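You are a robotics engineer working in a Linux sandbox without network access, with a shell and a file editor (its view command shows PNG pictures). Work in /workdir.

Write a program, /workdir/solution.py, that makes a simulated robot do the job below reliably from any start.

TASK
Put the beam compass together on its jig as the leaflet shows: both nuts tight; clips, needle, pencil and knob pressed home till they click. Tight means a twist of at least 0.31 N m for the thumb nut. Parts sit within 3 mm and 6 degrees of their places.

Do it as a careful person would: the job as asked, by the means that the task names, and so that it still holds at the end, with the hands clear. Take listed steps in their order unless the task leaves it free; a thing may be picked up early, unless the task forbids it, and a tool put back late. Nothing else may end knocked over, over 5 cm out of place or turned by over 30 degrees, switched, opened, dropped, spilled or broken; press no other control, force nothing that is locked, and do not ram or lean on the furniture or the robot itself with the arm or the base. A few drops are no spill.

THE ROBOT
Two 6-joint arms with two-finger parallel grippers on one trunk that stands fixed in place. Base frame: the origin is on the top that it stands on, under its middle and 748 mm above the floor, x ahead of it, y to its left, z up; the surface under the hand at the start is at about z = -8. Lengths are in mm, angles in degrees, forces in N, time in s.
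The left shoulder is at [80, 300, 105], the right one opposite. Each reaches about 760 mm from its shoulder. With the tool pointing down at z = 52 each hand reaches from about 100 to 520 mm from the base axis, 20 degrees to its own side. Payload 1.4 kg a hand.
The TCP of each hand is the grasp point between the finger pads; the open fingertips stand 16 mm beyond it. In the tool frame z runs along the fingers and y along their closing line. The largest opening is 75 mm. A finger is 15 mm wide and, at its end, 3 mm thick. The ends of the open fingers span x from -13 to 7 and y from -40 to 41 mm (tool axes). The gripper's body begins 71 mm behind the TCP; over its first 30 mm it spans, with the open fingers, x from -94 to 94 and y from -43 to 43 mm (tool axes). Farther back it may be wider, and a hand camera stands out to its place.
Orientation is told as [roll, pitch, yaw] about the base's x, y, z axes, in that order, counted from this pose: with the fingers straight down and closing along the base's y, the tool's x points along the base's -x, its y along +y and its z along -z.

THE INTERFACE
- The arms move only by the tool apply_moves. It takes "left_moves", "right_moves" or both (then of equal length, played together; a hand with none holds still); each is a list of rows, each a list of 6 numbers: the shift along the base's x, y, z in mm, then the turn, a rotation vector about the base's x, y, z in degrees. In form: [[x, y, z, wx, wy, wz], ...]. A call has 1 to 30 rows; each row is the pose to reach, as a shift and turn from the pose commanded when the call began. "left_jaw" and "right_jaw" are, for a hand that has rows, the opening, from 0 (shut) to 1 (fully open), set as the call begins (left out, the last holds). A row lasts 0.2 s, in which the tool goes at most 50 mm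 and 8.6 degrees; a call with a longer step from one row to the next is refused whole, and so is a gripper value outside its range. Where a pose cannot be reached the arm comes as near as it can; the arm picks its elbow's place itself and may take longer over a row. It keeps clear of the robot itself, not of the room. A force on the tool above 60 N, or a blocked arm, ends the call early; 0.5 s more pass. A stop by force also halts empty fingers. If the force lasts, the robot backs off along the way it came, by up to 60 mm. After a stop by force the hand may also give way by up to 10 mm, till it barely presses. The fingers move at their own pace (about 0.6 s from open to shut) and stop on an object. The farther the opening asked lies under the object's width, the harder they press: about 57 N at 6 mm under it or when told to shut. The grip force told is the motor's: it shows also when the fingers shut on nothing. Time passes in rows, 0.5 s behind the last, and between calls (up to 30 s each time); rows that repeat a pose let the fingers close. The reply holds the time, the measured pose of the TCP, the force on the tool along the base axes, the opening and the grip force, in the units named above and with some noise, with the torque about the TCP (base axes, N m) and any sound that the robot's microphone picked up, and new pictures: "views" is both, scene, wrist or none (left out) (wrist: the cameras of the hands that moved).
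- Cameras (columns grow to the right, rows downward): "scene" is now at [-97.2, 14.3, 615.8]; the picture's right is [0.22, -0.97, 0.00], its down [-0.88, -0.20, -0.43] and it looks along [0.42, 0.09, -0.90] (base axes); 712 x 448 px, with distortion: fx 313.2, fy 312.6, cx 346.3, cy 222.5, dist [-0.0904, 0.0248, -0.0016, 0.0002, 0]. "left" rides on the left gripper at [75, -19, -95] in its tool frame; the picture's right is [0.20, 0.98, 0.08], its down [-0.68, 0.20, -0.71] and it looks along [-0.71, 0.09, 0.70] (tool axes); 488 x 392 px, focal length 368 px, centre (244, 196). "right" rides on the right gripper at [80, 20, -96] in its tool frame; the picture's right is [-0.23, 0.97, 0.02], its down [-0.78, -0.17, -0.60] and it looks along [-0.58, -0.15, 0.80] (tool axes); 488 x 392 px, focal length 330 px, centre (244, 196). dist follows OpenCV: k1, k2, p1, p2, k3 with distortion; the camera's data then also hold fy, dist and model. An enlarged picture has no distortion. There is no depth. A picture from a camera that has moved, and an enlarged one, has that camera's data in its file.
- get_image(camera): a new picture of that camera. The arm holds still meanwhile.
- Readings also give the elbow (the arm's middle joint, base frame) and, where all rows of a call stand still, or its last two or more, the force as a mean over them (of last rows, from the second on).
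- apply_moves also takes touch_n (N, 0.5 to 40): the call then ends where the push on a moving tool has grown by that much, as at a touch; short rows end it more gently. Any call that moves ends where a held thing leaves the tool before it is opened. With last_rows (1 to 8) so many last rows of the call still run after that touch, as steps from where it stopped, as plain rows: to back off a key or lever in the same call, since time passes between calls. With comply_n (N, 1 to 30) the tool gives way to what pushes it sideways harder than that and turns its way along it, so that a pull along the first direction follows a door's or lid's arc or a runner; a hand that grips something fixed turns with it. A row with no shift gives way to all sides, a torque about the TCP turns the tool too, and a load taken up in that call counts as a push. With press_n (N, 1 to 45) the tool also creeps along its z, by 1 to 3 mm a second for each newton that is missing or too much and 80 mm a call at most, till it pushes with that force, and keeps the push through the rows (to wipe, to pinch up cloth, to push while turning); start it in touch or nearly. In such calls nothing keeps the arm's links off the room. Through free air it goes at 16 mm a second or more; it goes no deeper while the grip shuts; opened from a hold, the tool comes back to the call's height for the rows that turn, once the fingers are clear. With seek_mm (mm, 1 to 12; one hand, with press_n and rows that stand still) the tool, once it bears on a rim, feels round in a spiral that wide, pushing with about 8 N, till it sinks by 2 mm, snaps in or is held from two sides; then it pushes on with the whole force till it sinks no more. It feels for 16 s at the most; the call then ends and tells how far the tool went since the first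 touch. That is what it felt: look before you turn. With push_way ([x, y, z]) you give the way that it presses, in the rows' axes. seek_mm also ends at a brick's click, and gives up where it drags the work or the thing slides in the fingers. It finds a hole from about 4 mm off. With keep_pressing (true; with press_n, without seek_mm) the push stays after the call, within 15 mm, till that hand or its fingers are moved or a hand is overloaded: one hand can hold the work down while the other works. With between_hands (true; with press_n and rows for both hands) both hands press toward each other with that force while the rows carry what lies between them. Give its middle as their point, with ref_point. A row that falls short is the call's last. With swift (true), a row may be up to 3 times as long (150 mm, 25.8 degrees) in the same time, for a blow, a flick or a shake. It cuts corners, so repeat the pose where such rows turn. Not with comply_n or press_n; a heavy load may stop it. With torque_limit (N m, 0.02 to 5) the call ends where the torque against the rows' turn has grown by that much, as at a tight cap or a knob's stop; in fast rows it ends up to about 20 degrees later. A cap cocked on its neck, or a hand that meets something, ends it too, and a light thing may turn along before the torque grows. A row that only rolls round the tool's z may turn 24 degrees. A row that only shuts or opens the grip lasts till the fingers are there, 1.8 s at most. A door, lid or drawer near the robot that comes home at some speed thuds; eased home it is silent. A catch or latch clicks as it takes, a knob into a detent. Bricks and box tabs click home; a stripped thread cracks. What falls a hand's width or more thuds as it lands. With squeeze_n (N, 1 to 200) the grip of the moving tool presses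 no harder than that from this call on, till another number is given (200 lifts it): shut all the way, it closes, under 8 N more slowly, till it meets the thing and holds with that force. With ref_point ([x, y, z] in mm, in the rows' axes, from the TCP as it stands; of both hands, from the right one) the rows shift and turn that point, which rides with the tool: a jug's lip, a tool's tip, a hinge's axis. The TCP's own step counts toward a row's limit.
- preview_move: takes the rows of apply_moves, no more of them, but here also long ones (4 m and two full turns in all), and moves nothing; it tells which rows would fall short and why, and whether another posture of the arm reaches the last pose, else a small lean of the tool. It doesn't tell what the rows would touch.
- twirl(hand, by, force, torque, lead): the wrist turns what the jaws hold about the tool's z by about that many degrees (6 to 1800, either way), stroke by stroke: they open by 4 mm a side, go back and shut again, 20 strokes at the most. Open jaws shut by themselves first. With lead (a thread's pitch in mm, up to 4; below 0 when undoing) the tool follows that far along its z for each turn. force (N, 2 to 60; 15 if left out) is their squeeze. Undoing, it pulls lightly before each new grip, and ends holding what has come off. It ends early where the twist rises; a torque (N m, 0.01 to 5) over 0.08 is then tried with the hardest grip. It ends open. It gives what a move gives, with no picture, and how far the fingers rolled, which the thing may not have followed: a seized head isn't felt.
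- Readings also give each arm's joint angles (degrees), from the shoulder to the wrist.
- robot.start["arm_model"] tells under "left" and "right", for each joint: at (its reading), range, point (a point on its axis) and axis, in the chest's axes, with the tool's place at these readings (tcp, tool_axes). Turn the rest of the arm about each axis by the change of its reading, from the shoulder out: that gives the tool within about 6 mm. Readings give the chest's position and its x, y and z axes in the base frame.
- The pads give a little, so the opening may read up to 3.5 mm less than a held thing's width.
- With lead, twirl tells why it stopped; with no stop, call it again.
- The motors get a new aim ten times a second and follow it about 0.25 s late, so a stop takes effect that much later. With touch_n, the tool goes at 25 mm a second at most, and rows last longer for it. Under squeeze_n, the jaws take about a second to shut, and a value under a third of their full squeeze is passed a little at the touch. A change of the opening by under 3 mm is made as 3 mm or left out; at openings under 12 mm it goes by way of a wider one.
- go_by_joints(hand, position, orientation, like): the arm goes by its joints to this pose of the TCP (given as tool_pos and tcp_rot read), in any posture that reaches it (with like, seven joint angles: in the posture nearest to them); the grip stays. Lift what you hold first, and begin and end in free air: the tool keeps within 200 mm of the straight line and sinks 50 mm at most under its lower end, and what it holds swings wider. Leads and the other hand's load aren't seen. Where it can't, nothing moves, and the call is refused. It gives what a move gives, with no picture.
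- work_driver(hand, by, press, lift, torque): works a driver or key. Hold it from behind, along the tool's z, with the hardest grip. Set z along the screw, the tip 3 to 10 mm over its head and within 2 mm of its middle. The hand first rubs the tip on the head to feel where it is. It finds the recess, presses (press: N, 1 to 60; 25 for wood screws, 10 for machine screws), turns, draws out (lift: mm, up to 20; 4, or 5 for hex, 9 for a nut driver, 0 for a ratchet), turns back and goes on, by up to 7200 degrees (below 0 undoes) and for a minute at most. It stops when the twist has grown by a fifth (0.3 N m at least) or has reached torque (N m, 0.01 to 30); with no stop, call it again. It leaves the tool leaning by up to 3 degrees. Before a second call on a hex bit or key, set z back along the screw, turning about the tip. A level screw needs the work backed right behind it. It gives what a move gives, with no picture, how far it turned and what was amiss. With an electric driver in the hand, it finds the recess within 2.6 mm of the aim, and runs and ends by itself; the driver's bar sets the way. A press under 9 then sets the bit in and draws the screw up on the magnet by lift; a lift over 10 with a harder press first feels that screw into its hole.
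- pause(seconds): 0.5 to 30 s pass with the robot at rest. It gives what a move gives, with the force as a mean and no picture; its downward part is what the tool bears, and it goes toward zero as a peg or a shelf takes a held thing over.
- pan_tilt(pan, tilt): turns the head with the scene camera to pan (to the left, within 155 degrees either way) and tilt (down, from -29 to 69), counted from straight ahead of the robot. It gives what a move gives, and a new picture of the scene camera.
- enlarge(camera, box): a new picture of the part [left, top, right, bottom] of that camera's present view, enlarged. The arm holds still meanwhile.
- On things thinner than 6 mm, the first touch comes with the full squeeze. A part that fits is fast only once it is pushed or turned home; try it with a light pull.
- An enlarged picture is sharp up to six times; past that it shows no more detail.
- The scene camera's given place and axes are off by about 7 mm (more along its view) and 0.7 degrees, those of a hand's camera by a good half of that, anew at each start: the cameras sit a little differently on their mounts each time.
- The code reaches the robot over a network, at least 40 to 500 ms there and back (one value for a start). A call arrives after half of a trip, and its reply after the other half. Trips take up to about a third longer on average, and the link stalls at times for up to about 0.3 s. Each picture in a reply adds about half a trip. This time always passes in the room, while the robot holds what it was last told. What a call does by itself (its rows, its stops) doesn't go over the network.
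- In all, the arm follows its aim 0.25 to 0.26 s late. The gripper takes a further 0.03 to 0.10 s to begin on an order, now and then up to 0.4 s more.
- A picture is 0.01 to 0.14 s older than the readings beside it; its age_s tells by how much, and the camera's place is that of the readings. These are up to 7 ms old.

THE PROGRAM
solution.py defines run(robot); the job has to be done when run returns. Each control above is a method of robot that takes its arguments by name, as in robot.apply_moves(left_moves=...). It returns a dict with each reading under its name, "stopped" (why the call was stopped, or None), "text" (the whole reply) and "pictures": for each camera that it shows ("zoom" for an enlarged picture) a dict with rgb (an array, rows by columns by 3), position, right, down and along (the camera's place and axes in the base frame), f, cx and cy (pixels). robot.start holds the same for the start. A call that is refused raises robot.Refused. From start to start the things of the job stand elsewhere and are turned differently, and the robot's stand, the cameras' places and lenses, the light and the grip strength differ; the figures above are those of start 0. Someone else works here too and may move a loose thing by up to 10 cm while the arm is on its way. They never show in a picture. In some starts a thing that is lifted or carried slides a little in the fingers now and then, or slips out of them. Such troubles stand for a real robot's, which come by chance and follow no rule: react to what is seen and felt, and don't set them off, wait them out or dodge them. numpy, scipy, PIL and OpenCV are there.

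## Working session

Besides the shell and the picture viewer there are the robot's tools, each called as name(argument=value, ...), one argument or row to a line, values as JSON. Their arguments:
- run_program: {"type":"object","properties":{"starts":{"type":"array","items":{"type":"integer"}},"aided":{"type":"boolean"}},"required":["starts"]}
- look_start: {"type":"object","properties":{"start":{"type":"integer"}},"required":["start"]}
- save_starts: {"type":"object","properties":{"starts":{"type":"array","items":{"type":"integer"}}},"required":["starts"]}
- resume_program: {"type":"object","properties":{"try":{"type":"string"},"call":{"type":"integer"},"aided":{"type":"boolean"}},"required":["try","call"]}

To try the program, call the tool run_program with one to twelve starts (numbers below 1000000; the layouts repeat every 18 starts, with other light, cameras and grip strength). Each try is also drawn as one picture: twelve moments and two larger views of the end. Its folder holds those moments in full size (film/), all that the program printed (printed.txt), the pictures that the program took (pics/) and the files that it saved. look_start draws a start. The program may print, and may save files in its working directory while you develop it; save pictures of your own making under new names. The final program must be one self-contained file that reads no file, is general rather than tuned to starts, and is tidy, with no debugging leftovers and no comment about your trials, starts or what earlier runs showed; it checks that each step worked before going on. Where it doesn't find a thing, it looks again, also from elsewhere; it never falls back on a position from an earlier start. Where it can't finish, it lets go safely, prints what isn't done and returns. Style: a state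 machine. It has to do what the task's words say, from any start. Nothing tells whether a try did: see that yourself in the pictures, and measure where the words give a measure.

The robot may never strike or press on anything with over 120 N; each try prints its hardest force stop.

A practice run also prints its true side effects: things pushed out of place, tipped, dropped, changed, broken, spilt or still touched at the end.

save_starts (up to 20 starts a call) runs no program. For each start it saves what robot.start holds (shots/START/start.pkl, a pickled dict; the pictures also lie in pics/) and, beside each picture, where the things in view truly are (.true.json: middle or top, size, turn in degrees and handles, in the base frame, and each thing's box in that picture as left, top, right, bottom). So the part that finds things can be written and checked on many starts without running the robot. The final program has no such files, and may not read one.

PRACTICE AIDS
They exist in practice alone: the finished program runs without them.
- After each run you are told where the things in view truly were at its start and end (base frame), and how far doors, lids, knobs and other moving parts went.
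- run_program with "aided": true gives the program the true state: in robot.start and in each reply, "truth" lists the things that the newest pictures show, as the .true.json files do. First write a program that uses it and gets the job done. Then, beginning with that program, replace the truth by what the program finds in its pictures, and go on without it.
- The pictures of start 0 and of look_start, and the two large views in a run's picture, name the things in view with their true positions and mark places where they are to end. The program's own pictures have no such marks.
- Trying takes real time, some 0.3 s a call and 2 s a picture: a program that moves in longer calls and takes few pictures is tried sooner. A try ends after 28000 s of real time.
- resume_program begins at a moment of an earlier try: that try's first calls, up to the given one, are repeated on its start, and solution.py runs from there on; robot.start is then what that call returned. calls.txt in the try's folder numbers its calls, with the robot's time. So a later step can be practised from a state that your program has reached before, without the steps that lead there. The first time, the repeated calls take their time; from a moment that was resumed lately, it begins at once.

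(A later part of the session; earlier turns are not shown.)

```bash
cd /workdir && cat src/e_belief.py src/f_eyes.py | head -c 29900
```

```text
# --------------------------------------------------------------------------- where everything is believed to be

LINK_MASSES = ((1, 1.47, (0, 0, 132)), (2, 0.98, (122, 0, 54)), (3, 0.47, (0, 0, -55)), (4, 0.4, (0, 0, 0)),
               (5, 0.7, (0, 0, -75)))
BACKLASH = np.array([0.14, 0.02, 0.02, 0.05, 0.07, 0.1])
JOINT_PLAY = np.array([0.08, 0.05, 0.06, 0.1, 0.12, 0.16])


@dataclass(eq=False)
class Thing:
    """A thing's pose counts from its carrier: a hand, another thing, or with none the base frame.

    While it has no pose, the search for it begins at the hint."""
    name: str
    kind: Kind
    carrier: object = None
    pose: np.ndarray = None
    hint: np.ndarray = field(default_factory=lambda: 320 * X)

    @property
    def located(self):
        return self.pose is not None and (self.carrier in (None, *HANDS) or self.carrier.located)


def spread(shift, turn):
    """Covariance of a pose from standard deviations in mm and degrees, each one number or three."""
    return np.diag(np.r_[np.broadcast_to(shift, 3), np.broadcast_to(turn, 3)] ** 2.0)


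def twists(pose):
    """Maps a small shift and turn in the pose's own axes to the same motion about the base frame's origin."""
    axes, matrix = pose[:3, :3], np.zeros((6, 6))
    matrix[:3, :3] = matrix[3:, 3:] = axes
    matrix[:3, 3:] = np.radians(np.cross(pose[:3, 3], axes.T).T)
    return matrix


def joint_loads(hand, joints):
    """The torque of the arm's weight about each joint, in N m."""
    frames, loads = link_frames(hand, joints), np.zeros(np.shape(joints))
    axes = joint_axes(frames)
    for link, mass, middle in LINK_MASSES:
        lever = (frames[..., link, :3, :] @ (*middle, 1))[..., None, :] - frames[..., :6, :3, 3]
        torques = 0.00981 * mass * (axes[..., 1] * lever[..., 0] - axes[..., 0] * lever[..., 1])
        loads[..., :link + 1] += torques[..., :link + 1]
    return loads


def turned_spread(axes, covariance):
    both = np.kron(np.eye(2), axes)
    return both @ covariance @ both.T


class Belief:
    """One Kalman filter over the kit's size, the errors of the arms and cameras, and the poses of all things."""

    def __init__(self, things):
        self.things, self.slots, self.joints, self.links, self.placed = things, {}, {}, {}, {}
        unknowns = [("scale", [0.045], 1), ("scene", [5, 5, 9, 0.6, 0.6, 0.6], 0)]
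        for hand in HANDS:
            unknowns += [((hand, "foot"), [5, 5, 5, 0.8, 0.8, 0.1], 0), ((hand, "joints"), [1.5, 1.5, 2, 3, 2, 3], 0),
                         ((hand, "sag"), [0, 0.06, 0.08, 0.3, 0.4, 0], [0, 0.05, 0.1, 0.2, 0.7, 0]),
                         ((hand, "play"), JOINT_PLAY, 0), ((hand, "camera"), [2.6, 2.6, 4.6, 0.35, 0.35, 0.35], 0)]
        for thing in things:
            unknowns += [(thing, np.ones(6), 0), ((thing, "size"), [0.001 + 0.08 / thing.kind.shape.radius], 0)]
        self.values = np.concatenate([np.broadcast_to(value, len(sigma)) for _, sigma, value in unknowns]) * 1.0
        self.covariance = np.diag(np.concatenate([sigma for _, sigma, _ in unknowns]) ** 2)
        for (name, sigma, _), end in zip(unknowns, np.cumsum([len(sigma) for _, sigma, _ in unknowns])):
            self.slots[name] = slice(end - len(sigma), end)
        self.first_values, self.first_covariance = self.values.copy(), self.covariance.copy()

    @property
    def scale(self):
        return self.values[0]

    def size(self, thing):
        return self.scale if thing.kind.scaled else 1.0

    def located(self):
        return [thing for thing in self.things if thing.located]

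    def loosen(self, name, covariance):
        self.covariance[self.slots[name], self.slots[name]] += covariance

    def freedom(self, thing, shift, turn):
        """Covariance of a thing's unseen motion, in its own axes.

        One that rests hardly tilts, and a flat one in the jaws only slides along them."""
        if thing.carrier not in HANDS:
            return turned_spread(self.pose(thing)[:3, :3].T, spread(shift, (0.2 * turn, 0.2 * turn, turn)))
        if thing.kind.flat:
            return turned_spread(thing.pose[:3, :3].T, spread((shift, 0.05, shift), (0.05, turn, 0.05)))
        return spread(shift, turn)

    def stir(self, thing, shift, turn):
        self.loosen(thing, self.freedom(thing, shift, turn))

    def forget_errors(self, hand):
        slot = slice(self.slots[hand, "foot"].start, self.slots[hand, "camera"].stop)
        self.values[slot], self.placed = self.first_values[slot], {}
        self.covariance[slot], self.covariance[:, slot] = self.first_covariance[slot], self.first_covariance[:, slot]

    def doubt_errors(self, hand, share):
        """Takes back some trust in what has been learnt about an arm."""
        for name in ("foot", "joints", "sag"):
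            slot = self.slots[hand, name]
            self.loosen((hand, name), share ** 2 * self.first_covariance[slot, slot])

    def read_joints(self, hand, joints):
        """Takes new joint readings. The farther the arm went, the more of its small errors are forgotten."""
        travel = np.abs(joints - self.joints.get(hand, joints))
        self.joints[hand], self.placed = joints, {}
        self.links[hand] = np.clip(self.links.get(hand, joints), joints - BACKLASH, joints + BACKLASH)
        slot, kept = self.slots[hand, "play"], 0.95 * np.exp(-travel / 0.7 - travel.max() / 30)
        self.values[slot] *= kept
        self.covariance[slot] *= kept[:, None]
        self.covariance[:, slot] *= kept
        self.loosen((hand, "play"), np.diag((1 - kept ** 2) * JOINT_PLAY ** 2))
        self.loosen((hand, "joints"), np.diag(travel * 0.006 ** 2))
        self.loosen((hand, "foot"), spread(0.02, 0.001) * travel.max())

    def corrected(self, pose, slopes, name):
        """A pose with one of the filter's corrections applied, and its twist per unit of each unknown."""
        slot, slopes = self.slots[name], slopes + np.zeros((6, len(self.values)))
        pose = pose @ frame(self.values[slot][:3], self.values[slot][3:])
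        slopes[:, slot] = twists(pose)
        return pose, slopes

    def joint_errors(self, hand, joints):
        offset, sag, play = (self.values[self.slots[hand, name]] for name in ("joints", "sag", "play"))
        return offset + sag * joint_loads(hand, joints) + play

    def footing(self, hand):
        """The motion that takes an arm from where it is meant to stand to where it does, with slopes."""
        foot, slopes = self.corrected(frame(ARM_FOOT[hand]), 0, (hand, "foot"))
        return foot @ frame(-ARM_FOOT[hand]), slopes

    def frames(self, hand, joints):
        """The true frames of the links and the tool at these joint readings."""
        return self.footing(hand)[0] @ link_frames(hand, joints + self.joint_errors(hand, joints))

    def true_tool(self, hand, joints):
        frames, slopes = self.frames(hand, joints), self.footing(hand)[1]
        for name, factor in (("joints", 1), ("play", 1), ("sag", joint_loads(hand, joints))):
            slopes[:, self.slots[hand, name]] = joint_slopes(frames, 0) * factor
        return frames[6], slopes

    def place(self, what):
        """Pose and slopes of a hand's tool or of a thing."""
        if what not in self.placed:
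            if what is None:
                self.placed[what] = np.eye(4), np.zeros((6, len(self.values)))
            elif what in HANDS:
                self.placed[what] = self.true_tool(what, self.links[what])
            else:
                pose, slopes = self.place(what.carrier)
                self.placed[what] = self.corrected(pose @ what.pose, slopes, what)
        return self.placed[what]

    def pose(self, what):
        return self.place(what)[0]

    def camera(self, name, mount):
        """Pose and slopes of a camera; its mount is the pose that is read, on the tool or in the base frame."""
        if name == "scene":
            return self.corrected(mount, 0, name)
        pose, slopes = self.place(name)
        return self.corrected(pose @ mount, slopes, (name, "camera"))

    def joints_to_reach(self, hand, goals):
        """The joint readings at which the tool truly stands at the goals, and how far they are from their limits."""
        joints, stretch = joints_for(hand, inverse(self.footing(hand)[0]) @ goals)
        joints = joints - self.joint_errors(hand, joints - self.values[self.slots[hand, "joints"]])
        margins = np.minimum(joints - JOINT_RANGE[:, 0], JOINT_RANGE[:, 1] - joints).min(axis=-1)
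        return joints, np.minimum(margins, stretch / 2)

    def put(self, thing, pose, covariance, carrier=None):
        """Starts afresh with a thing; pose and covariance are in the carrier's axes."""
        slot = self.slots[thing]
        thing.carrier, thing.pose, self.placed = carrier, pose, {}
        self.values[slot] = self.covariance[slot] = self.covariance[:, slot] = 0
        self.loosen(thing, turned_spread(pose[:3, :3].T, covariance))

    def lose(self, thing):
        if thing.located:
            thing.hint = self.pose(thing)[:3, 3]
        thing.carrier, thing.pose, self.placed = None, None, {}

    def hand_over(self, thing, carrier):
        """Lets a thing ride with another carrier from now on."""
        (pose, slopes), (base, base_slopes) = self.place(thing), self.place(carrier)
        change = np.eye(len(self.values))
        change[self.slots[thing]] = np.linalg.solve(twists(pose), slopes - base_slopes)
        self.covariance = change @ self.covariance @ change.T
        self.values[self.slots[thing]] = 0
        thing.carrier, thing.pose, self.placed = carrier, inverse(base) @ pose, {}

    def relative(self, viewer, what):
        """A thing or tool as seen from a viewer's pose and slopes, in units of its nominal size, with slopes."""
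        (eye, eye_slopes), (pose, slopes) = viewer, self.place(what)
        seen = inverse(eye) @ pose
        slopes = np.linalg.solve(twists(frame(pose[:3, 3], eye[:3, :3])), slopes - eye_slopes)
        if what not in HANDS:
            size = self.size(what) + self.values[self.slots[what, "size"]]
            seen[:3, 3] /= size
            slopes[:3, self.slots[what, "size"].start] -= seen[:3, 3]
            slopes[:3, self.slots["scale"].start] -= seen[:3, 3] * what.kind.scaled
            slopes[:3] /= size
        return seen, slopes

    def doubt(self, slopes):
        return slopes @ self.covariance @ slopes.T

    def absorb(self, predict, pose, information, pull=np.zeros(6)):
        """Takes in a measured pose; predict gives that pose, with slopes, by the present values."""
        soften = np.linalg.inv(np.eye(6) + information @ spread(0.05, 0.03))
        information, pull, before = soften @ information, soften @ pull, self.values
        for _ in range(3):
            seen, slopes = predict()
            gain = self.covariance @ slopes.T @ np.linalg.inv(np.eye(6) + information @ self.doubt(slopes))
            news = step_between(seen, pose) + slopes @ (self.values - before)
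            values = before + gain @ (information @ news + pull)
            change, self.values, self.placed = np.abs(values - self.values).max(), values, {}
            if change < 0.5:
                break
        self.covariance = self.covariance - gain @ information @ slopes @ self.covariance
        self.covariance = (self.covariance + self.covariance.T) / 2
        for thing in self.located():
            slot = self.slots[thing]
            thing.pose = thing.pose @ frame(self.values[slot][:3], self.values[slot][3:])
            self.values[slot] = 0


# --------------------------------------------------------------------------- looking

CELL = 200
CELLS = [np.array([x, y, 0.0]) for x in (200, 400, 600) for y in range(-500, 701, CELL)]
BEYOND_DOUBT, SURE, FOUND, SEEN = 0.76, 0.66, 0.58, 0.5


def camera_pose(data):
    left, _, right = np.linalg.svd(np.c_[data["right"], data["down"], data["along"]])
    return frame(data["position"], left @ right)


def white_of(rgb):
    """The camera's colour cast, from the greyish pixels of a picture."""
    pixels, white = np.float32(rgb[::4, ::4]), np.ones(3, np.float32)
    for limit in (0.1, 0.05, 0.04):
        _, saturation, brightness = hue_saturation_brightness(pixels / white)
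        grey = pixels[(saturation < limit) & (brightness > 65) & (brightness < 235)]
        if len(grey) > 200:
            white = np.median(grey / grey.mean(axis=1, keepdims=True), axis=0)
    return white


def cells_near(point):
    return sorted(CELLS, key=lambda cell: length((cell - point)[:2]))


def distinct(guesses, kind, angle, most):
    """The best of (score, pose) that lie apart or differ by more than an angle."""
    kept = []
    for score, pose in sorted(guesses, key=lambda each: -each[0]):
        if all(length(carry(pose - other, kind.shape.middle)) > 20
               or length(step_between(nearest_twin(kind, pose, other, 1), other)[3:]) > angle for _, other in kept):
            kept.append((score, pose))
        if len(kept) == most:
            break
    return kept


def best_span(values):
    """The run of values with the greatest sum."""
    sums = np.r_[0, np.cumsum(values)]
    end = max(np.argmax(sums - np.minimum.accumulate(sums)), 1)
    return slice(np.argmin(sums[:end]), end)


class Eyes:
    """Takes pictures, finds things in them and tells the belief."""

    def __init__(self, link, belief):
        self.link, self.belief = link, belief
        self.lens = dict(link.reading["pictures"])
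        self.white = {camera: white_of(data["rgb"]) for camera, data in self.lens.items()}
        self.mount = {hand: inverse(link.tool(hand)) @ camera_pose(self.lens[hand]) for hand in HANDS}
        self.mount["scene"] = camera_pose(self.lens["scene"])

    def turn_head(self, point):
        offset = point - self.mount["scene"][:3, 3]
        pan, tilt = np.degrees([math.atan2(offset[1], offset[0]), math.atan2(-offset[2], length(offset[:2]))])
        self.lens["scene"] = self.link.call("pan_tilt", pan=float(pan), tilt=float(min(tilt, 66)))["pictures"]["scene"]
        self.mount["scene"] = camera_pose(self.lens["scene"])

    def balance(self, camera):
        self.white[camera] = white_of(self.link.call("get_image", camera=camera)["pictures"][camera]["rgb"])

    def pixels(self, camera, points):
        """Where points lie in a camera's plain picture, and its pixels per mm there."""
        lens = self.lens[camera]
        seen = carry(inverse(self.belief.camera(camera, self.mount[camera])[0]), np.atleast_2d(points))
        depth = np.maximum(seen[:, 2:], 30)
        flat = seen[:, :2] / depth
        (k1, k2), square = lens.get("dist", (0, 0))[:2], np.minimum(np.sum(flat ** 2, axis=1, keepdims=True), 2)
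        return flat * (1 + k1 * square + k2 * square ** 2) * lens["f"] + (lens["cx"], lens["cy"]), lens["f"] / depth

    def snap(self, camera, points, border):
        """An enlarged picture of the points, with a border of so many mm."""
        size = np.array(self.lens[camera]["rgb"].shape[1::-1])
        pixels, per_mm = self.pixels(camera, points)
        if camera == "scene" and np.any(np.abs(pixels - size / 2) + border * per_mm > size / 2):
            self.turn_head(np.atleast_2d(points).mean(axis=0))
            pixels, per_mm = self.pixels(camera, points)
        low, high = np.clip([(pixels - border * per_mm).min(axis=0), (pixels + border * per_mm).max(axis=0)], 0, size)
        half = size / 2 * np.clip(((high - low) / size).max(), 1 / 6, 1)
        middle = np.clip((low + high) / 2, half, size - half)
        reply = self.link.call("enlarge", camera=camera, box=[round(v) for v in np.r_[middle - half, middle + half]])
        return Picture(camera, reply["pictures"]["zoom"], self.white[camera], self.mount[camera])

    def viewer(self, picture):
        return self.belief.camera(picture.camera, picture.mount)

    def body(self, hand):
        """(shape, pose) of the pieces of an arm, the fingers first."""
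        tool, frames = self.belief.pose(hand), self.belief.frames(hand, self.belief.links[hand])
        pieces = [(shape, tool @ frame(Y * side * self.link.opening(hand) / 2)) for side, shape in FINGERS.items()]
        pieces += [(shape, frames[link]) for link, shape in ARM_BODY.items()]
        return pieces + [(CAMERA_BODY, tool @ self.mount[hand])]

    def screens(self, picture, thing, pose):
        """What may stand between the camera and a thing that has this pose before it."""
        eye, size = inverse(self.viewer(picture)[0]), self.belief.size(thing)
        bodies = [(other.kind.fittings or other.kind.shape, self.belief.pose(other), self.belief.size(other), 0.5)
                  for other in self.belief.located() if other is not thing]
        for hand in HANDS:
            own = hand == picture.camera
            bodies += [(shape, place, 1, (0.7 if own else 1.5) if k < 2 else 5)
                       for k, (shape, place) in enumerate(self.body(hand)[:2 if own else None])]
        target, screens = carry(pose, thing.kind.shape.middle) * size, []
        for shape, place, scale, grown in bodies:
            seen = eye @ place
            middle = carry(seen, shape.middle * scale)
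            nearest = target * np.clip(middle @ target / (target @ target), 0, 1)
            if length(middle - nearest) < shape.radius * scale + thing.kind.shape.radius * size + 15:
                screens.append((shape, np.diag([1 / scale] * 3 + [1]) @ inverse(seen) @ np.diag([size] * 3 + [1]), grown))
        return screens

    def corners(self, thing):
        return carry(self.belief.pose(thing), thing.kind.shape.corners * self.belief.size(thing))

    def sight(self, picture, thing, slack=(0.1, 0.05)):
        expected, slopes = self.belief.relative(self.viewer(picture), thing)
        doubt = self.belief.doubt(slopes) + turned_spread(expected[:3, :3], self.belief.freedom(thing, *slack))
        return track(picture, thing.kind.shape, expected, doubt, self.screens(picture, thing, expected))

    def observe(self, picture, thing):
        """Looks for a thing near where it is believed to be. True if seen, False if missing, None if out of sight."""
        sighting, radius = self.sight(picture, thing), thing.kind.shape.radius
        if sighting is None or sighting.share * radius < 2.5:
            return None
        if sighting.score < SURE:
            slack = 3, min(6, 200 / radius)
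            shifted = self.sight(picture, thing, slack)
            if shifted and shifted.score > max(sighting.score, SEEN) + 0.08 and shifted.share > min(0.35, 10 / radius):
                self.belief.stir(thing, *slack)
                if thing.kind is JIG and picture.camera in HANDS:
                    self.belief.doubt_errors(picture.camera, 0.15)
                sighting = shifted
        if sighting.score < SEEN:
            return False if sighting.share > 0.3 else None
        self.absorb(picture, thing, sighting)
        return True

    def absorb(self, picture, what, sighting):
        self.belief.absorb(lambda: self.belief.relative(self.viewer(picture), what),
                           sighting.pose, sighting.information, sighting.pull)

    def look(self, camera, things, points=None, border=15):
        """Takes one picture of the points, or else of the things, and observes each thing."""
        points = np.vstack([self.corners(thing) for thing in things]) if points is None else points
        picture = self.snap(camera, points, border)
        return [self.observe(picture, thing) for thing in things]

    def misses(self, camera, thing):
        """Whether a thing is missing even at a second look that allows for more doubt."""
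        if self.look(camera, [thing]) != [False]:
            return False
        self.belief.loosen(thing, spread(3, min(8, 280 / thing.kind.shape.radius)))
        return self.look(camera, [thing]) == [False]

    def look_at_fingers(self, hand):
        """Learns how a hand's camera sits on it, from the fingers in its picture."""
        opening = self.link.opening(hand)
        shape = Shape(finger_solids(opening, 1) + finger_solids(opening, -1), spacing=1)
        tips = [(0, side * opening / 2, z) for side in (-1, 1) for z in (-20, FINGERTIP)]
        picture = self.snap(hand, carry(self.belief.pose(hand), tips), 14)
        expected, slopes = self.belief.relative(self.viewer(picture), hand)
        sighting = track(picture, shape, expected, self.belief.doubt(slopes) + spread(0.1, 0.05), [])
        if sighting is None or sighting.edges < SEEN:
            return False
        self.absorb(picture, hand, sighting)
        return True


class Finder:
    """Searches pictures for things whose place is not known."""

    def __init__(self, eyes, jig):
        self.eyes, self.belief, self.jig, self.tiles = eyes, eyes.belief, jig, {}

    def claimed(self, picture, thing):
        """The areas of a picture that show the thing's look-alikes."""
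        eye, areas = inverse(self.eyes.viewer(picture)[0]), []
        for other in self.belief.located():
            alike = thing.kind.grips and set(other.kind.shape.paints) & set(thing.kind.shape.paints)
            if other is not thing and (alike or other.kind in (LEAFLET, JIG) or other.carrier):
                pose, size = eye @ self.belief.pose(other), self.belief.size(other) + 0.08 * (other.kind is LEAFLET)
                solids = [carry(pose, solid.corners * size) for solid in other.kind.shape.solids[other.kind is JIG:]]
                areas += [picture.project(corners) for corners in solids if corners[:, 2].min() > 30]
        return areas

    def grounded(self, picture, thing, pose):
        """The pose, slid along the line of sight onto the jig's base if it is seen against that."""
        if not (thing.kind.grips and self.jig.located):
            return pose
        base, to_jig = JIG.shape.solids[0], inverse(self.belief.pose(self.jig))
        corners = carry(to_jig @ pose, thing.kind.shape.corners * self.belief.scale) / self.belief.scale
        sight = pose[:3, 3] - self.eyes.viewer(picture)[0][:3, 3]
        shift = sight / sight[2] * (base.corners[:, 2].max() - corners[:, 2].min())
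        off_middle = corners.mean(axis=0) + to_jig[:3, :3] @ shift - base.middle
        return moved(pose, shift * self.belief.scale) if np.all(np.abs(off_middle[:2]) < base.half[:2]) else pose

    def guesses(self, picture, thing, spot, rests, reach, heading=None):
        """(score, pose in the base frame) of clearly different ways in which a thing may lie near a spot."""
        kind, eye, claimed = thing.kind, self.eyes.viewer(picture)[0], self.claimed(picture, thing)
        unsure = kind.scaled and self.belief.covariance[0, 0] > 0.02 ** 2
        doubt, found = turned_spread(eye[:3, :3].T, spread((1, 1, 0.01), 0.001)), []
        pixels = reach * picture.focal / max(carry(inverse(eye), spot)[2], 100)
        for size in (0.95, 1, 1.05) if unsure else (self.belief.size(thing),):
            poses = [kind.resting(turn, yaw, spot, size) for turn, span in rests
                     for yaw in np.arange(0, span, np.clip(400 / kind.shape.radius, 3, 15))]
            poses = [inverse(eye) @ pose for pose in poses if heading is None or abs(pose[:3, 0] @ heading) > 0.99]
            poses = [frame(pose[:3, 3] / size, pose[:3, :3]) for pose in poses]
            found += [(score, eye @ frame(pose[:3, 3] * size, pose[:3, :3]))
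                      for score, pose in search(picture, kind.crown or kind.shape, poses, doubt, pixels, (), claimed)]
        return distinct(found, kind, 25, 7)

    def suppose(self, thing, pose):
        """Begins with a rough pose. A board lies on the same table as the jig, and the beam on one of its faces."""
        base = self.jig if self.jig.located and thing is not self.jig else None
        pose, doubt = inverse(self.belief.pose(base)) @ pose, spread((8, 8, 6), min(8, 280 / thing.kind.shape.radius))
        if thing.kind is BEAM:
            roll = math.degrees(math.atan2(pose[2, 1], pose[2, 2]))
            pose = pose @ frame(8 * Z, X * (90 * round(roll / 90) - roll)) @ frame(-8 * Z)
            doubt = turned_spread(pose[:3, :3], spread(8, (0.4, 2, 2)))
        elif not thing.kind.grips:
            pose[2, 3] *= base is None
            doubt = spread((8, 8, 0.3 if base else 6), (0.05, 0.05, 3))
        self.belief.put(thing, pose, doubt, base)
        self.belief.hand_over(thing, None)

    def test(self, picture, thing, pose):
        """The score and the fitted pose of a guess."""
        self.suppose(thing, pose)
        sighting, thing.pose = self.eyes.sight(picture, thing), None
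        if sighting is None or sighting.share < 0.25:
            return 0, pose
        score = sighting.score - 0.3 * max(0.6 - sighting.share, 0) - 0.5 * max(0.35 - sighting.ends, 0)
        if not thing.kind.grips:
            return score, pose
        pose = self.eyes.viewer(picture)[0] @ frame(sighting.pose[:3, 3] * self.belief.scale, sighting.pose[:3, :3])
        corners = carry(inverse(self.belief.pose(self.jig)) @ pose, thing.kind.shape.corners * self.belief.scale)
        afloat = corners[:, 2].min() - (24 if thing.kind.shape.radius > 50 else 14)
        on_jig = JIG.shape.clearance(corners * (1, 1, 0) + 15 * Z).min() < 5
        return score - 0.03 * max(afloat, 0) * (not on_jig), pose

    def examine(self, camera, thing, pose):
        """Takes a close look at a guess, trying all ways of lying there. Gives the best score, pose and picture."""
        kind, corners = thing.kind, carry(pose, thing.kind.shape.corners * self.belief.size(thing))
        picture = self.eyes.snap(camera, corners, 30)
        spot = np.r_[carry(pose, kind.shape.middle)[:2], corners[:, 2].min()]
        others = self.guesses(picture, thing, spot, kind.leanings(), 20, pose[:3, 0] if kind.shape.radius > 100 else None)
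        tests = [self.test(picture, thing, start) for start in [pose] + [start for _, start in others]]
        order = np.argsort([-score - 0.04 * (k == 0) for k, (score, _) in enumerate(tests)])
        return *self.test(picture, thing, tests[order[0]][1]), picture

    def accept(self, thing, score, pose, picture):
        thing.pose = None
        if score > FOUND:
            self.suppose(thing, pose)
            self.eyes.observe(picture, thing)
        return score > FOUND

    def confirm(self, camera, thing, pose):
        """Sees a thing again near a pose, a small one on whatever face, or else forgets its place."""
        if thing.located and thing.kind.shape.radius > 50 and self.eyes.look(camera, [thing], border=30) == [True]:
            return True
        self.belief.lose(thing)
        return self.accept(thing, *self.examine(camera, thing, pose))

    def settle(self, thing):
        """Tells the belief that a thing rests on the board, jig or table that it all but touches."""
        belief, gaps = self.belief, {}
        for support in (each for each in belief.located() if each is self.jig or each.kind.fittings):
            corners = carry(inverse(belief.pose(support)), self.eyes.corners(thing)) / belief.scale
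            top = support.kind.shape.solids[0]
            over = np.all(np.abs(corners - top.middle)[:, :2] < top.half[:2], axis=1)
            floors = np.where(over, top.corners[:, 2].max(), 0 if support is self.jig else -np.inf)
            gaps[support] = (corners[:, 2] - floors).min()
        support, kind = min(gaps, key=gaps.get), thing.kind
        if -9 < gaps[support] < 4.5:
            pose = belief.relative(belief.place(support), thing)[0]
            ups = [(pose @ twin)[:3, :3] @ rotation(turn)[2] for twin in twins_of(kind, 1) for turn, _ in kind.rests]
            tilt = turn_onto(max(ups, key=lambda up: up[2]), Z)
            level = kind.flat and kind.stubby and length(tilt) < 11
            belief.absorb(lambda: belief.relative(belief.place(support), thing),
                          moved(pose, -Z * gaps[support], tilt * level), spread(2 * Z, 3 * level * (X + Y)))

    def trace_board(self, board):
        """Finds a plain board, whose size is not fixed, as the rectangle that holds the most of its colour."""
        picture = self.eyes.snap("scene", board.hint, 220)
        eye, scale, best = inverse(self.eyes.viewer(picture)[0]), self.belief.scale, 1000
        wood = np.float32(likeness(hue_saturation_brightness(picture.blurred(1)), "pine", False)) - 0.55
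        for thing in self.belief.located():
            area = cv2.convexHull(np.int32(picture.project(carry(eye, self.eyes.corners(thing)))))
            cv2.fillConvexPoly(wood, area, -0.05 if thing.kind.grips else -0.3)
        ticks = np.arange(-220, 221, 2)
        for yaw in range(90):
            pose = frame(board.hint, Z * yaw)
            grids = [np.stack(np.broadcast_arrays(ticks[:, None], ticks, z), axis=-1) for z in (0, 8)]
            flat = np.minimum(*(cv2.remap(wood, np.float32(picture.project(carry(eye @ pose, grid))), None,
                                          cv2.INTER_LINEAR, borderValue=-1) for grid in grids))
            ys = best_span(cv2.blur(flat, (1, 60)).max(axis=0))
            for _ in range(2):
                xs = best_span(flat[:, ys].sum(axis=1))
                ys = best_span(flat[xs].sum(axis=0))
            if flat[xs, ys].sum() > best:
                best, (across, along) = flat[xs, ys].sum(), np.array(flat[xs, ys].shape) / scale
                board.kind = head_board_kind(min(across, along), max(across, along))
                self.suppose(board, pose @ frame((ticks[xs].mean(), ticks[ys].mean(), 0), Z * 90 * (across > along)))
        if board.located:
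            self.eyes.observe(picture, board)

    def tile(self, camera, cell, radius):
        key = camera, *cell[:2], radius
        if key not in self.tiles:
            self.tiles[key] = self.eyes.snap(camera, cell, radius)
        return self.tiles[key]

    def candidates(self, camera, thing, cells):
        """The lik
```

```bash
cd /workdir && cat src/e_belief.py src/f_eyes.py | tail -c +29901; cat src/d_vision.py
```

```text
eliest poses of a thing in some cells of the table."""
        kind, found = thing.kind, []
        floor = (self.belief.pose(self.jig)[2, 3] if self.jig.located else -5) + 6 * bool(kind.grips)
        for cell, rest in itertools.product(cells, kind.rests):
            picture = self.tile(camera, cell + Z * floor, 170 if kind.shape.radius < 100 else 280)
            found += [(score, self.grounded(picture, thing, pose))
                      for score, pose in self.guesses(picture, thing, cell + Z * floor, [rest], 0.7 * CELL)]
        return [pose for _, pose in distinct(found, kind, 10 if kind.shape.radius > 100 else 180, 5)]

    def find(self, camera, thing, cells, likely=(), refuted=()):
        """Tries the likely poses, then searches cells of the table, the first few first, sparing refuted spots."""
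        def examined(poses):
            return (self.examine(camera, thing, pose) for pose in poses
                    if all(length((carry(pose, thing.kind.shape.middle) - spot)[:2]) > 20 for spot in refuted))

        results = [(0, None, None), *((score + 0.1, *rest) for score, *rest in examined(likely))]
        for some in filter(None, (cells[:4], cells[4:9], cells[9:])):
            if max(result[0] for result in results) > SURE:
                break
            for result in examined(self.candidates(camera, thing, some)):
                results.append(result)
                if result[0] > BEYOND_DOUBT:
                    break
        return self.accept(thing, *max(results, key=lambda result: result[0]))


# --------------------------------------------------------------------------- finding shapes in pictures

PAINTS = {  # ranges of hue, saturation and brightness
    "red": ((-14, 10), (0.30, 1), (40, 999)),
    "orange": ((12, 32), (0.37, 1), (50, 999)),
    "blue": ((-142, -115), (0.18, 1), (15, 999)),
    "purple": ((-108, -75), (0.09, 0.3), (40, 999)),
    "brass": ((27, 50), (0.25, 0.55), (40, 999)),
    "brown": ((3, 26), (0.14, 0.36), (40, 150)),
    "walnut": ((8, 29), (0.18, 0.38), (50, 170)),
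    "pine": ((20, 42), (0.10, 0.3), (90, 999)),
    "steel": ((-180, 180), (0, 0.07), (75, 999)),
    "mirror": ((-180, 180), (0, 0.3), (40, 999)),
    "black": ((-180, 180), (0, 0.1), (0, 58)),
    "paper": ((-180, 180), (0, 0.08), (140, 999)),
}
OPPONENT = np.float32([[0.33, 0.33, 0.33], [1, -1, 0], [-0.4, -0.4, 0.8]])
CHROMA = np.float32([[1, -0.5, -0.5], [0, 0.866, -0.866], [1, 1, 1]])
DIRECTIONS = 8


def hue_saturation_brightness(rgb):
    a, b, total = cv2.split(cv2.transform(rgb, CHROMA))
    return np.degrees(np.arctan2(b, a)), cv2.magnitude(a, b) / (total + 12), np.maximum.reduce(cv2.split(rgb))


def likeness(colours, paint, glossy):
    """From 0 to 1: how well hue, saturation and brightness suit a paint, which gloss may wash out."""
    ranges, result = np.float32(PAINTS[paint]), 1
    if glossy:
        ranges = ranges * np.float32([[1, 1], [0.5, 1.2], [0.7, 1.5]]) + np.float32([[-14, 5], [0, 0.02], [0, 0]])
    for value, (low, high), ramp in zip(colours, ranges, (7, 0.06, 25)):
        result = result * np.clip(1 - np.maximum(low - value, value - high) / ramp, 0, 1)
    return result


class Picture:
    """A picture without distortion, balanced to the camera's white."""

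    def __init__(self, camera, data, white, mount):
        self.camera, self.rgb, self.white = camera, data["rgb"], np.float32(white)
        self.mount, self.glossy = mount, camera in HANDS
        self.focal, self.centre = data["f"], np.array([data["cx"], data["cy"]]) - 0.5
        self.size = np.array(self.rgb.shape[1::-1])

    def project(self, points):
        return points[..., :2] / np.maximum(points[..., 2:], 1) * self.focal + self.centre

    def slopes(self, points, directions, origin):
        """How far points move along directions in the picture as their shape shifts, and turns about the origin."""
        shift = np.c_[directions, -np.sum(directions * points[:, :2], axis=1) / points[:, 2]]
        shift *= self.focal / points[:, 2:]
        return np.c_[shift, np.radians(np.cross(points - origin, shift))]

    @lru_cache(maxsize=6)
    def blurred(self, step):
        return cv2.GaussianBlur(cv2.transform(np.float32(self.rgb), np.diag(1 / self.white)), (0, 0), 0.55 * step)

    @lru_cache(maxsize=2)
    def cues(self, step, paints):
        """Reduced maps, from 0 to 100: edges of each direction, then likeness to each paint, then unlikeness."""
        small = cv2.resize(self.blurred(step), None, fx=1 / step, fy=1 / step, interpolation=cv2.INTER_LINEAR)
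        image = cv2.transform(small, OPPONENT)
        across, down = cv2.Sobel(image, -1, 1, 0) / 4, cv2.Sobel(image, -1, 0, 1) / 4
        xx, xy, yy = (cv2.transform(a * b, np.ones((1, 3))) / (image[..., 0] + 30) ** 2
                      for a, b in ((across, across), (across, down), (down, down)))
        maps = []
        for angle in np.arange(DIRECTIONS) * math.pi / DIRECTIONS:
            cos, sin = math.cos(angle), math.sin(angle)
            energy = np.maximum(3 * (cos * cos * xx + 2 * cos * sin * xy + sin * sin * yy) - 2 * (xx + yy), 0)
            maps.append(energy / (energy + 0.15 ** 2))
        colours = hue_saturation_brightness(small)
        alike = [likeness(colours, paint, self.glossy) for paint in paints]
        return np.uint8(np.array(maps + alike + [1 - each for each in alike]) * 100)


class Outline:
    """The edge points of a shape that a picture should show, with their outward normals in the picture."""

    def __init__(self, picture, shape, pose, screens, most):
        index, contour = shape.edges_facing(inverse(pose)[:3, 3])
        points = carry(pose, shape.points[index])
        inside = np.all(np.abs(picture.project(points) - picture.size / 2) < picture.size / 2 - 4, axis=1)
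        inside = np.flatnonzero(inside & (points[:, 2] > 25))
        lengths = np.linalg.norm(np.cross(shape.tangents[index[inside]] @ pose[:3, :3].T, unit(points[inside])), axis=1)
        evenly = inside[np.diff(np.round(np.cumsum(lengths)), prepend=0) > 0]
        chosen = tried = thinned(evenly, 2 * most)
        chosen = chosen[~shape.hides(inverse(pose)[:3, 3], shape.points[index[chosen]])]
        unscreened = len(chosen)
        for screen, seen_from, grown in screens:
            chosen = chosen[~screen.hides(seen_from[:3, 3], carry(seen_from, points[chosen]), grown)]
        self.share = len(inside) / max(len(index), 1) * len(chosen) / max(unscreened, 1)
        self.extent = len(chosen) * len(evenly) / max(len(tried), 1) * shape.spacing
        chosen = thinned(chosen, most)
        index, self.contour, self.points = index[chosen], contour[chosen], points[chosen]
        self.pixels, self.paints = picture.project(self.points), shape.paints[index]
        along, outward = (picture.project(self.points + 0.1 * way @ pose[:3, :3].T) - self.pixels
                          for way in (shape.tangents[index], shape.face_a[index] + shape.face_b[index]))
        self.normals = unit(along[:, ::-1] * (-1, 1))
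        self.normals[np.sum(self.normals * outward, axis=1) < 0] *= -1

    def __len__(self):
        return len(self.points)

    def steps_across(self, picture, reach):
        """Offsets and weights of the colour steps across each edge, and how well the colour inside each suits."""
        step = max(1.0, round(reach / 5) / 2)
        offsets = np.arange(-math.ceil(reach / step) - 3, math.ceil(reach / step) + 4) * step
        line = self.pixels[:, None] + offsets[:, None] * self.normals[:, None]
        aside = 1.5 * step * (self.normals[:, ::-1] * (1, -1))[:, None]
        rows = [cv2.remap(picture.blurred(step), np.float32(line + k * aside), None, cv2.INTER_LINEAR,
                          borderMode=cv2.BORDER_REPLICATE) for k in (-1, 0, 1)]
        mean = sum(rows) / 3
        colours, suits = np.array(hue_saturation_brightness(mean)), np.zeros(mean.shape[:2])
        for paint in set(self.paints):
            suits[self.paints == paint] = likeness(colours[:, self.paints == paint], paint, picture.glossy)
        profile = cv2.transform(mean, OPPONENT)
        change = np.linalg.norm(profile[:, 3:-1] - profile[:, 1:-3], axis=2)
        sideways = np.linalg.norm(cv2.transform(rows[2] - rows[0], OPPONENT), axis=2)[:, 3:-3] / 1.5
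        before, here, after = change[:, :-2], change[:, 1:-1], change[:, 2:]
        exact = np.clip((before - after) / np.minimum(2 * (before - 2 * here + after), -1e-6), -0.5, 0.5)
        energy = np.maximum(here ** 2 - 2 * sideways ** 2, 0) / (profile[:, 3:-3, 0] + 30) ** 2
        weights = ((here > before) & (here >= after)) * energy / (energy + 0.08 ** 2)
        return offsets[3:-3] + step * exact, weights, suits[:, :-6]


@dataclass
class Sighting:
    """A shape's pose before the camera, what the picture tells about it, and how well it bears it out."""
    pose: np.ndarray
    information: np.ndarray
    pull: np.ndarray
    edges: float
    bare_edges: float
    ends: float
    colour: float
    share: float
    surprise: float

    @property
    def score(self):
        """Under glare the colours fail, and only a very good fit of the bare edges counts."""
        glared = 0.65 * self.bare_edges * min(self.colour / 0.35, 1)
        return max(self.edges * (0.6 + 0.4 * self.colour), glared) - 0.003 * self.surprise


def grain(picture, shape, pose):
    """The size, in pixels, of the cells in which a shape is searched."""
    millimetres = np.clip(shape.radius / 14, 1.1, 2.5 if shape.radius < 200 else 5)
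    return max(1.5, round(2 * millimetres * picture.focal / max(carry(pose, shape.middle)[2], shape.radius, 60)) / 2)


def slid(picture, pose, doubt, anchor, pixel):
    """The likeliest pose, given the doubt about it, that puts the anchor point on the pixel."""
    for _ in range(2):
        point = carry(pose, anchor)
        slopes = picture.slopes(np.array([point, point]), np.eye(2), pose[:3, 3])
        step = doubt @ slopes.T @ np.linalg.solve(slopes @ doubt @ slopes.T, pixel - picture.project(point))
        pose = moved(pose, step[:3], step[3:])
    return pose


def search(picture, shape, poses, doubt, reach, screens=(), taken=()):
    """Slides each pose over the picture, by up to reach pixels, avoiding taken areas. Gives (score, pose), best first."""
    step = grain(picture, shape, poses[0])
    cells, paints = math.ceil(reach / step), sorted(set(shape.paints))
    maps = picture.cues(step, tuple(paints)).copy()
    for layer, area in itertools.product(maps, taken):
        cv2.fillConvexPoly(layer, cv2.convexHull(np.int32(area / step)), 20)
    maps = np.pad(maps, ((0, 0), (cells + 3,) * 2, (cells + 3,) * 2), constant_values=20)
    windows = np.lib.stride_tricks.sliding_window_view(maps, (2 * cells + 1,) * 2, axis=(1, 2))

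    def mean_of(layer, pixels):
        column, row = np.int32((pixels + 0.5) / step + 3).T
        return windows[layer, row, column].sum(axis=0, dtype=np.uint16) / np.float32(100 * max(len(row), 1))

    found = []
    for pose in poses:
        outline = Outline(picture, shape, pose, screens, 100)
        if len(outline) < 12:
            continue
        direction = np.int32(np.round(np.arctan2(*outline.normals.T[::-1]) / math.pi * DIRECTIONS)) % DIRECTIONS
        rim = thinned(np.flatnonzero(outline.contour), 40)
        layer, offset = DIRECTIONS + np.searchsorted(paints, outline.paints[rim]), 1.3 * step * outline.normals[rim]
        scores = (0.6 * mean_of(direction, outline.pixels) + 0.28 * mean_of(layer, outline.pixels[rim] - offset)
                  + 0.12 * mean_of(layer + len(paints), outline.pixels[rim] + offset))
        _, best, _, cell = cv2.minMaxLoc(scores)
        anchor = outline.points.mean(axis=0)
        pixel = picture.project(anchor) + (np.array(cell) - cells) * step
        found.append((best, slid(picture, pose, doubt, carry(inverse(pose), anchor), pixel)))
    return sorted(found, key=lambda each: -each[0])


def backing(weights):
    """How well each edge point is borne out by the colour steps near it; about 1 for a clear step."""
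    return weights.sum(axis=1) / (weights.sum(axis=1) + 0.25) / 0.8


def fit(picture, shape, pose, expected, doubt, screens=()):
    """Draws the shape's edges onto the picture's, starting at pose and held by the doubt about the expected pose."""
    stiffness = np.linalg.inv(doubt)
    widest = 2.2 * grain(picture, shape, pose)
    for reach in np.geomspace(max(widest, 4), max(widest / 8, 2.5), 4):
        outline = Outline(picture, shape, pose, screens, 250)
        if len(outline) < 12:
            return None
        offsets, strengths, suits = outline.steps_across(picture, reach)
        mirrors = np.isin(outline.paints, ("steel", "brass", "pine"))[:, None]
        weights = strengths * (1 - np.where(mirrors, 0.4, 0.8) * (1 - suits))
        per_mm = picture.focal / outline.points[:, 2].mean()
        trust = np.where(outline.contour, 1, 0.5)
        trust *= min(outline.extent * per_mm / 8, len(outline), 40) / trust.sum()
        # The seventh unknown is how much fatter the thing looks than its model.
        slopes = np.c_[picture.slopes(outline.points, outline.normals, pose[:3, 3]), outline.contour]
        prior = np.pad(stiffness, (0, 1))
        prior[6, 6] = 1 / (0.2 + 0.04 * per_mm) ** 2
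        noise, step, astray = 0.5 ** 2 + (0.08 * per_mm) ** 2, np.zeros(7), np.r_[step_between(expected, pose), 0]
        for width in np.geomspace(reach / 2, max(reach / 6, 0.7), 6):
            near = np.exp(-0.5 * ((offsets - (slopes @ step)[:, None]) / width) ** 2)
            aim = np.average(offsets, axis=1, weights=weights * near + 1e-12)
            weighed = slopes.T * backing(weights * near) * trust / max(noise, width ** 2 / 2)
            step = np.linalg.solve(weighed @ slopes + prior, weighed @ aim - prior @ astray)
        pose = moved(pose, step[:3], step[3:6])
    joint = weighed @ slopes
    information = joint[:6, :6] - np.outer(joint[:6, 6], joint[6, :6]) / (joint[6, 6] + prior[6, 6])
    astray = step_between(expected, pose)
    colour = suits[np.arange(len(outline)), np.abs(offsets - (slopes @ step)[:, None]).argmin(axis=1)]
    endwise = (outline.normals @ np.linalg.eigh(outline.normals.T @ outline.normals)[1][:, 0]) ** 2 + 1e-6
    edges, bare_edges, ends, colour = (np.average(values, weights=trust * share) for values, share in (
        (backing(weights * near), 1), (backing(strengths * near), 1), (backing(weights * near), endwise), (colour, 1)))
    return Sighting(pose, information, stiffness @ astray, edges, bare_edges, ends, colour, outline.share,
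                    astray @ stiffness @ astray)


def track(picture, shape, expected, doubt, screens):
    """The best sighting of a shape near its expected pose, or None where too little of it is in view."""
    outline = Outline(picture, shape, expected, screens, 60)
    if len(outline) < 12:
        return None
    anchor, step = outline.points.mean(axis=0), grain(picture, shape, expected)
    shift = picture.slopes(np.array([anchor, anchor]), np.eye(2), expected[:3, 3])
    reach = 3.5 * math.sqrt(np.linalg.eigvalsh(shift @ doubt @ shift.T)[-1])
    rest = doubt - doubt @ shift.T @ np.linalg.solve(shift @ doubt @ shift.T, shift @ doubt)
    slopes = picture.slopes(outline.points, outline.normals, expected[:3, 3])
    warps = np.sqrt(np.abs(np.linalg.eigvals(rest @ slopes.T @ slopes / len(slopes))))
    starts = [expected]
    if reach > 1.5 * step or warps.max() > 0.5 * step:
        count = int(min(np.prod(1 + 2.5 * warps / step), 60))
        draws = np.random.default_rng(0).multivariate_normal(np.zeros(6), 1.5 * rest, count, check_valid="ignore")
        poses = [expected] + [moved(expected, draw[:3], draw[3:]) for draw in draws]
        starts += [pose for _, pose in search(picture, shape, poses, doubt, min(reach, 40 * step), screens)[:2]]
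    sightings = [fit(picture, shape, start, expected, doubt, screens) for start in starts]
    return max(filter(None, sightings), key=lambda each: each.score, default=None)
```

```bash
cd /workdir && cat src/c_parts.py
```

```text
# --------------------------------------------------------------------------- the kit, in mm at its nominal size

UPRIGHT = (0, 0, 0)


def with_mirror(axis, *solids):
    return [*solids, *(solid.mirrored(axis) for solid in solids)]


def slab(xs, ys, zs, paint):
    """A board with eased upper edges."""
    return Solid([rectangle(xs, ys, zs[0]), rectangle(xs, ys, zs[1] - 0.85),
                  rectangle(xs - 0.85, (ys[0] + 0.85, ys[1] - 0.85), zs[1])], paint, rounded=True)


def jig_shape():
    solids = [slab(149.8, (-69.7, 39.5), (6.2, 21.8), "walnut")]
    solids += with_mirror(X, Solid([rectangle((130.7, 143.1), 9.9, 21.8), rectangle((130.7, 143.1), 9.9, 84),
                                    rectangle((135, 143.1), 9.9, 88)], "pine"))
    for x, paint in ((-75, "blue"), (75, "orange")):
        rim = (56.2, 63.2)
        solids += [box((x - 17.9, x + 17.9), 17.9, (21.8, 56.2), "pine"),
                   box((x - 17.9, x - 12.42), 12.42, rim, paint), box((x + 12.42, x + 17.9), 12.42, rim, paint),
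                   *with_mirror(Y, box((x - 17.9, x + 17.9), (12.42, 17.9), rim, paint))]
    return Shape(solids, spacing=1.2)


def head_shape(paint):
    def prong_ring(radius, z):
        angles = np.linspace(math.asin(3.28 / radius), math.pi - math.asin(3.28 / radius), 9)
        return np.c_[radius * np.cos(angles), radius * np.sin(angles), np.full(9, z)]

    prong = Solid([prong_ring(8.9, 21.5), prong_ring(8.9, 52.8), prong_ring(7.85, 55)], paint)
    return Shape([box(12, 12, (0, 21.5), paint), *with_mirror(Y, prong), box(5.9, (-25, -12), (9.4, 21.5), paint),
                  turned([(8.92, 3.2), (8.92, 21.5)], paint, (0, -30.1))],
                 [(circle(4.7, 21.5, (0, -30.1)), Z)], spacing=1)


def beam_shape():
    return Shape([box(130, 3, (0, 11.75), "steel"), box(104.5, 3, (11.75, 16), "steel"),
                  *with_mirror(X, box((119.45, 130), 3, (11.75, 16), "steel"))], spacing=0.8, most_per_edge=160)


def pad_shape():
    return Shape([box(9.16, 2.95, (0, 8), "brass"), *with_mirror(X, box((9.16, 16), 7.05, (0, 8), "brass"))],
                 spacing=0.7)


def nut_shape():
    return Shape([turned([(16, 0), (16, 14)], "black", sides=32)],
                 [(circle(9.33, 14, sides=32), Z), (circle(9.33, 0, sides=32), -Z)], spacing=0.8)


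def clip_shape():
    leg = Solid([rectangle(7, (4.46, 8), 0), rectangle(7, (3.26, 8), 1.2), rectangle(7, (3.26, 8), 10.2)], "red")
    return Shape([box(6.8, 7.8, (10.2, 20), "red"), *with_mirror(Y, leg)], spacing=0.7)


def needle_shape():
    return Shape([turned([(0.2, 0), (3.4, 16), (3.4, 52.8)], "mirror"), turned([(6, 52.8), (6, 96.7)], "steel"),
                  turned([(3.35, 96.7), (3.35, 108.6)], "steel")], spacing=1)


def pencil_shape():
    return Shape([turned([(0.2, 0), (3.34, 18.8), (3.34, 52.8)], "purple"), turned([(6, 52.8), (6, 95.7)], "brass"),
                  turned([(3.35, 95.7), (3.35, 119)], "purple")], spacing=1)


def knob_shape():
    return Shape([turned([(9, 0), (9, 12.9)], "brown"),
                  turned([(8.8, 12.9), (12, 16.1), (12, 24.2), (10, 27.8), (0.5, 29.5)], "brown", rounded=True)],
                 [(circle(4.7, 0), -Z)], spacing=0.8)


@dataclass(eq=False)
class Kind:
    """What is known of a sort of thing.

    rests: (turn, span) for each way in which it can lie, the span being the yaw after which it looks the same.
    grips: (point, closing axis, width, reach): the fingertips end so far beyond the point that they pinch.
        Those that close along z hold least well.
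    twins: turns about its middle that leave it looking the same; a round thing also may spin about its z.
    stands: the turns in which it may be set down.
    crown: the piece that still shows when it stands in a holder.
    fittings: what stands on a board, drawn generously where its place varies.
    flat: its grips are on flat faces. stubby: it is about as long as wide, so that the jaws may close on it askew.
    """
    shape: Shape
    rests: list
    grips: list = field(default_factory=list)
    twins: list = field(default_factory=list)
    stands: tuple = (UPRIGHT,)
    crown: Shape = None
    fittings: Shape = None
    round: bool = False
    flat: bool = False
    stubby: bool = False
    scaled: bool = True

    def leanings(self):
        """The rests, and each of them propped up on one side."""
        tilt, rests = min(18, 450 / self.shape.radius), list(self.rests)
        for turn, span in self.rests:
            axes = {1: [X], 180: [X, Y], 360: [X, Y, -X, -Y]}[span] if self.grips else []
            rests += [(rotation_vector(rotation(axis * tilt) @ rotation(turn)), 360) for axis in axes]
        return rests

    def resting(self, turn, yaw, spot, size):
        """The pose in which the thing, so turned, has its middle over the spot and its lowest point at that height."""
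        axes = rotation(Z * yaw) @ rotation(turn)
        offset = axes @ self.shape.middle * (1, 1, 0) + Z * (self.shape.corners @ axes[2]).min()
        return frame(np.asarray(spot) - offset * size, axes)


def twins_of(kind, scale):
    middle = frame(kind.shape.middle * scale)
    turns = [frame(turn=Z * spin) @ frame(turn=turn)
             for turn in (UPRIGHT, *kind.twins) for spin in (range(0, 360, 15) if kind.round else (0,))]
    return np.array([middle @ turn @ inverse(middle) for turn in turns])


def nearest_twin(kind, pose, reference, scale):
    """Of the poses that look the same as this one, the one that is turned most like the reference."""
    middle, twins = frame(kind.shape.middle * scale), []
    for turn in (UPRIGHT, *kind.twins):
        twin = pose @ middle @ frame(turn=turn) @ inverse(middle)
        seen = twin[:3, :3].T @ reference[:3, :3]
        spin = math.degrees(math.atan2(seen[1, 0] - seen[0, 1], seen[0, 0] + seen[1, 1]))
        twins.append(twin @ frame(turn=Z * spin * kind.round))
    return max(twins, key=lambda twin: np.sum(twin[:3, :3] * reference[:3, :3]))


def head_kind(paint):
    grips = [((0, 0, 42), rotation(Z * yaw) @ Y, 17.8, 12) for yaw in range(-60, 61, 15)]
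    grips += [((0, 0, 42), X, 16.6, 12), ((0, 0, 15), X, 24, 6)]
    rests = [(UPRIGHT, 360), ((0, 90, 0), 360), ((0, -90, 0), 360), ((-92, 0, 0), 360), ((140, 0, 0), 360)]
    return Kind(head_shape(paint), rests, grips)


def pin_kind(shape):
    return Kind(shape, [(UPRIGHT, 1), ((90, 0, 0), 360)], [((0, 0, 80), Y, 12, 10)], stands=((90, 0, 0),),
                crown=Shape(shape.solids[1:], spacing=1), round=True)


def beam_board_kind():
    holders = [turned([(10.8, 8), (10.8, 64)], "pine", (x, -117.1)) for x in (-47.3, 3.2)]
    cradles = with_mirror(Y, box((36, 62), (75, 102), (8, 17), "pine"), box((36, 45), (75, 102), (17, 26), "pine"),
                          box((53, 62), (75, 102), (17, 26), "pine"))
    return Kind(Shape([slab(75, (-142.5, 142.5), (1, 8), "pine"), *holders], spacing=1.5), [(UPRIGHT, 360)],
                fittings=Shape(holders + cradles, spacing=20))


def head_board_kind(across, along):
    pad_rests = with_mirror(X, box((across / 2 - 11, across / 2 + 12), 11, (8, 16), "pine"))
    return Kind(Shape([slab(across, (-along, along), (1, 8), "pine")]), [(UPRIGHT, 180)],
                fittings=Shape(pad_rests, spacing=20))


JIG = Kind(jig_shape(), [(UPRIGHT, 360)])
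BEAM_BOARD, HEAD_BOARD = beam_board_kind(), head_board_kind(75, 107)
LEAFLET = Kind(Shape([box(210, 148.5, (-3, 0), "paper")], spacing=5), [((60, 0, 0), 360)], scaled=False)
NEEDLE_HEAD, PENCIL_HEAD = head_kind("blue"), head_kind("orange")
BEAM = Kind(beam_shape(), [(UPRIGHT, 180), ((90, 0, 0), 360)],
            [((x, 0, 9), Y, 6, 6.5) for x in range(-54, 55, 18)]
            + [((x, 0, 8), Z, 16, 2) for x in (-80, -65, -35, 35, 65, 80)], [(0, 0, 180)], flat=True)
PAD = Kind(pad_shape(), [(UPRIGHT, 180), ((90, 0, 0), 180)], [((0, 0, 4.5), X, 32, 3.5)],
           [(0, 0, 180), (0, 180, 0), (180, 0, 0)], flat=True)
NUT = Kind(nut_shape(), [(UPRIGHT, 1), ((30, 0, 0), 360), ((90, 0, 0), 180)], [((0, 0, 8), Y, 32, 5.5)],
           [(180, 0, 0)], round=True)
CLIP = Kind(clip_shape(), [((0, 90, 0), 360), ((90, 0, 0), 360), (UPRIGHT, 180), ((180, 0, 0), 180)],
            [((0, 0, 13), Y, 16, 4), ((0, 0, 14), X, 14, 3), ((0, 0, 10), Z, 20, 5)], [(0, 0, 180)],
            (UPRIGHT, (0, 90, 0)), flat=True, stubby=True)
NEEDLE, PENCIL = pin_kind(needle_shape()), pin_kind(pencil_shape())
KNOB = Kind(knob_shape(), [((84, 0, 0), 360), (UPRIGHT, 1), ((180, 0, 0), 1)], [((0, 0, 20), Y, 24, 7)],
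            stands=(UPRIGHT, (84, 0, 0)), round=True, stubby=True)


# --------------------------------------------------------------------------- the robot's own body

FINGER_SECTIONS = (((-84, 6.3), (4.6, 28.6), -71), ((-54.75, 6.2), (2.57, 18.9), -39.5),
                   ((-29.5, 5.9), (0.61, 7.53), -11.55), ((-6.15, 5.84), (-0.2, 2.98), 14.5),
                   ((-4.6, 5), (0.5, 2.2), 15.8))
FINGERTIP, WIDEST_OPENING = 16.0, 75.0


def finger_solids(opening, side):
    rings = [(np.array(rectangle(*section)) + Y * opening / 2) * (1, side, 1) for section in FINGER_SECTIONS]
    return [Solid(pair, "black", rounded=True) for pair in zip(rings, rings[1:])]


FINGERS = {side: Shape(finger_solids(0, side), spacing=20) for side in (-1, 1)}
CAMERA_BODY = Shape([box(17, 17, (-30, -1), "black")], spacing=20)
ARM_BODY = {
    1: Shape([box(40, 40, (-30, 300), "paper")], spacing=50),
    2: Shape([box((-30, 275), 38, (15, 95), "paper")], spacing=50),
    3: Shape([box((-35, 70), 35, (-105, 30), "black"), box((70, 103), 28, (-100, -46), "black")], spacing=50),
    6: Shape([box((-94, 14), 43, (-101, -71), "black"), turned([(33, -185), (33, -101)], "black", (-44, 0))],
             spacing=50),
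}
ARM_PROBES = {2: np.array([(x, 0, 60, 48) for x in (60, 120, 180, 245)]),
              3: np.array([(20, 0, -65, 58), (82, 0, -72, 33)])}
MAST = Shape([turned([(55, -20), (55, 20)], "black", (20, 0)), box((-60, 48), 28, (0, 130), "black"),
              box((-220, 5), 28, (130, 700), "black")], spacing=100)
PEDESTAL = Shape([turned([(48, -125), (48, 43)], "black"), box(38, 102, (-125, -93), "black")], spacing=100)
```

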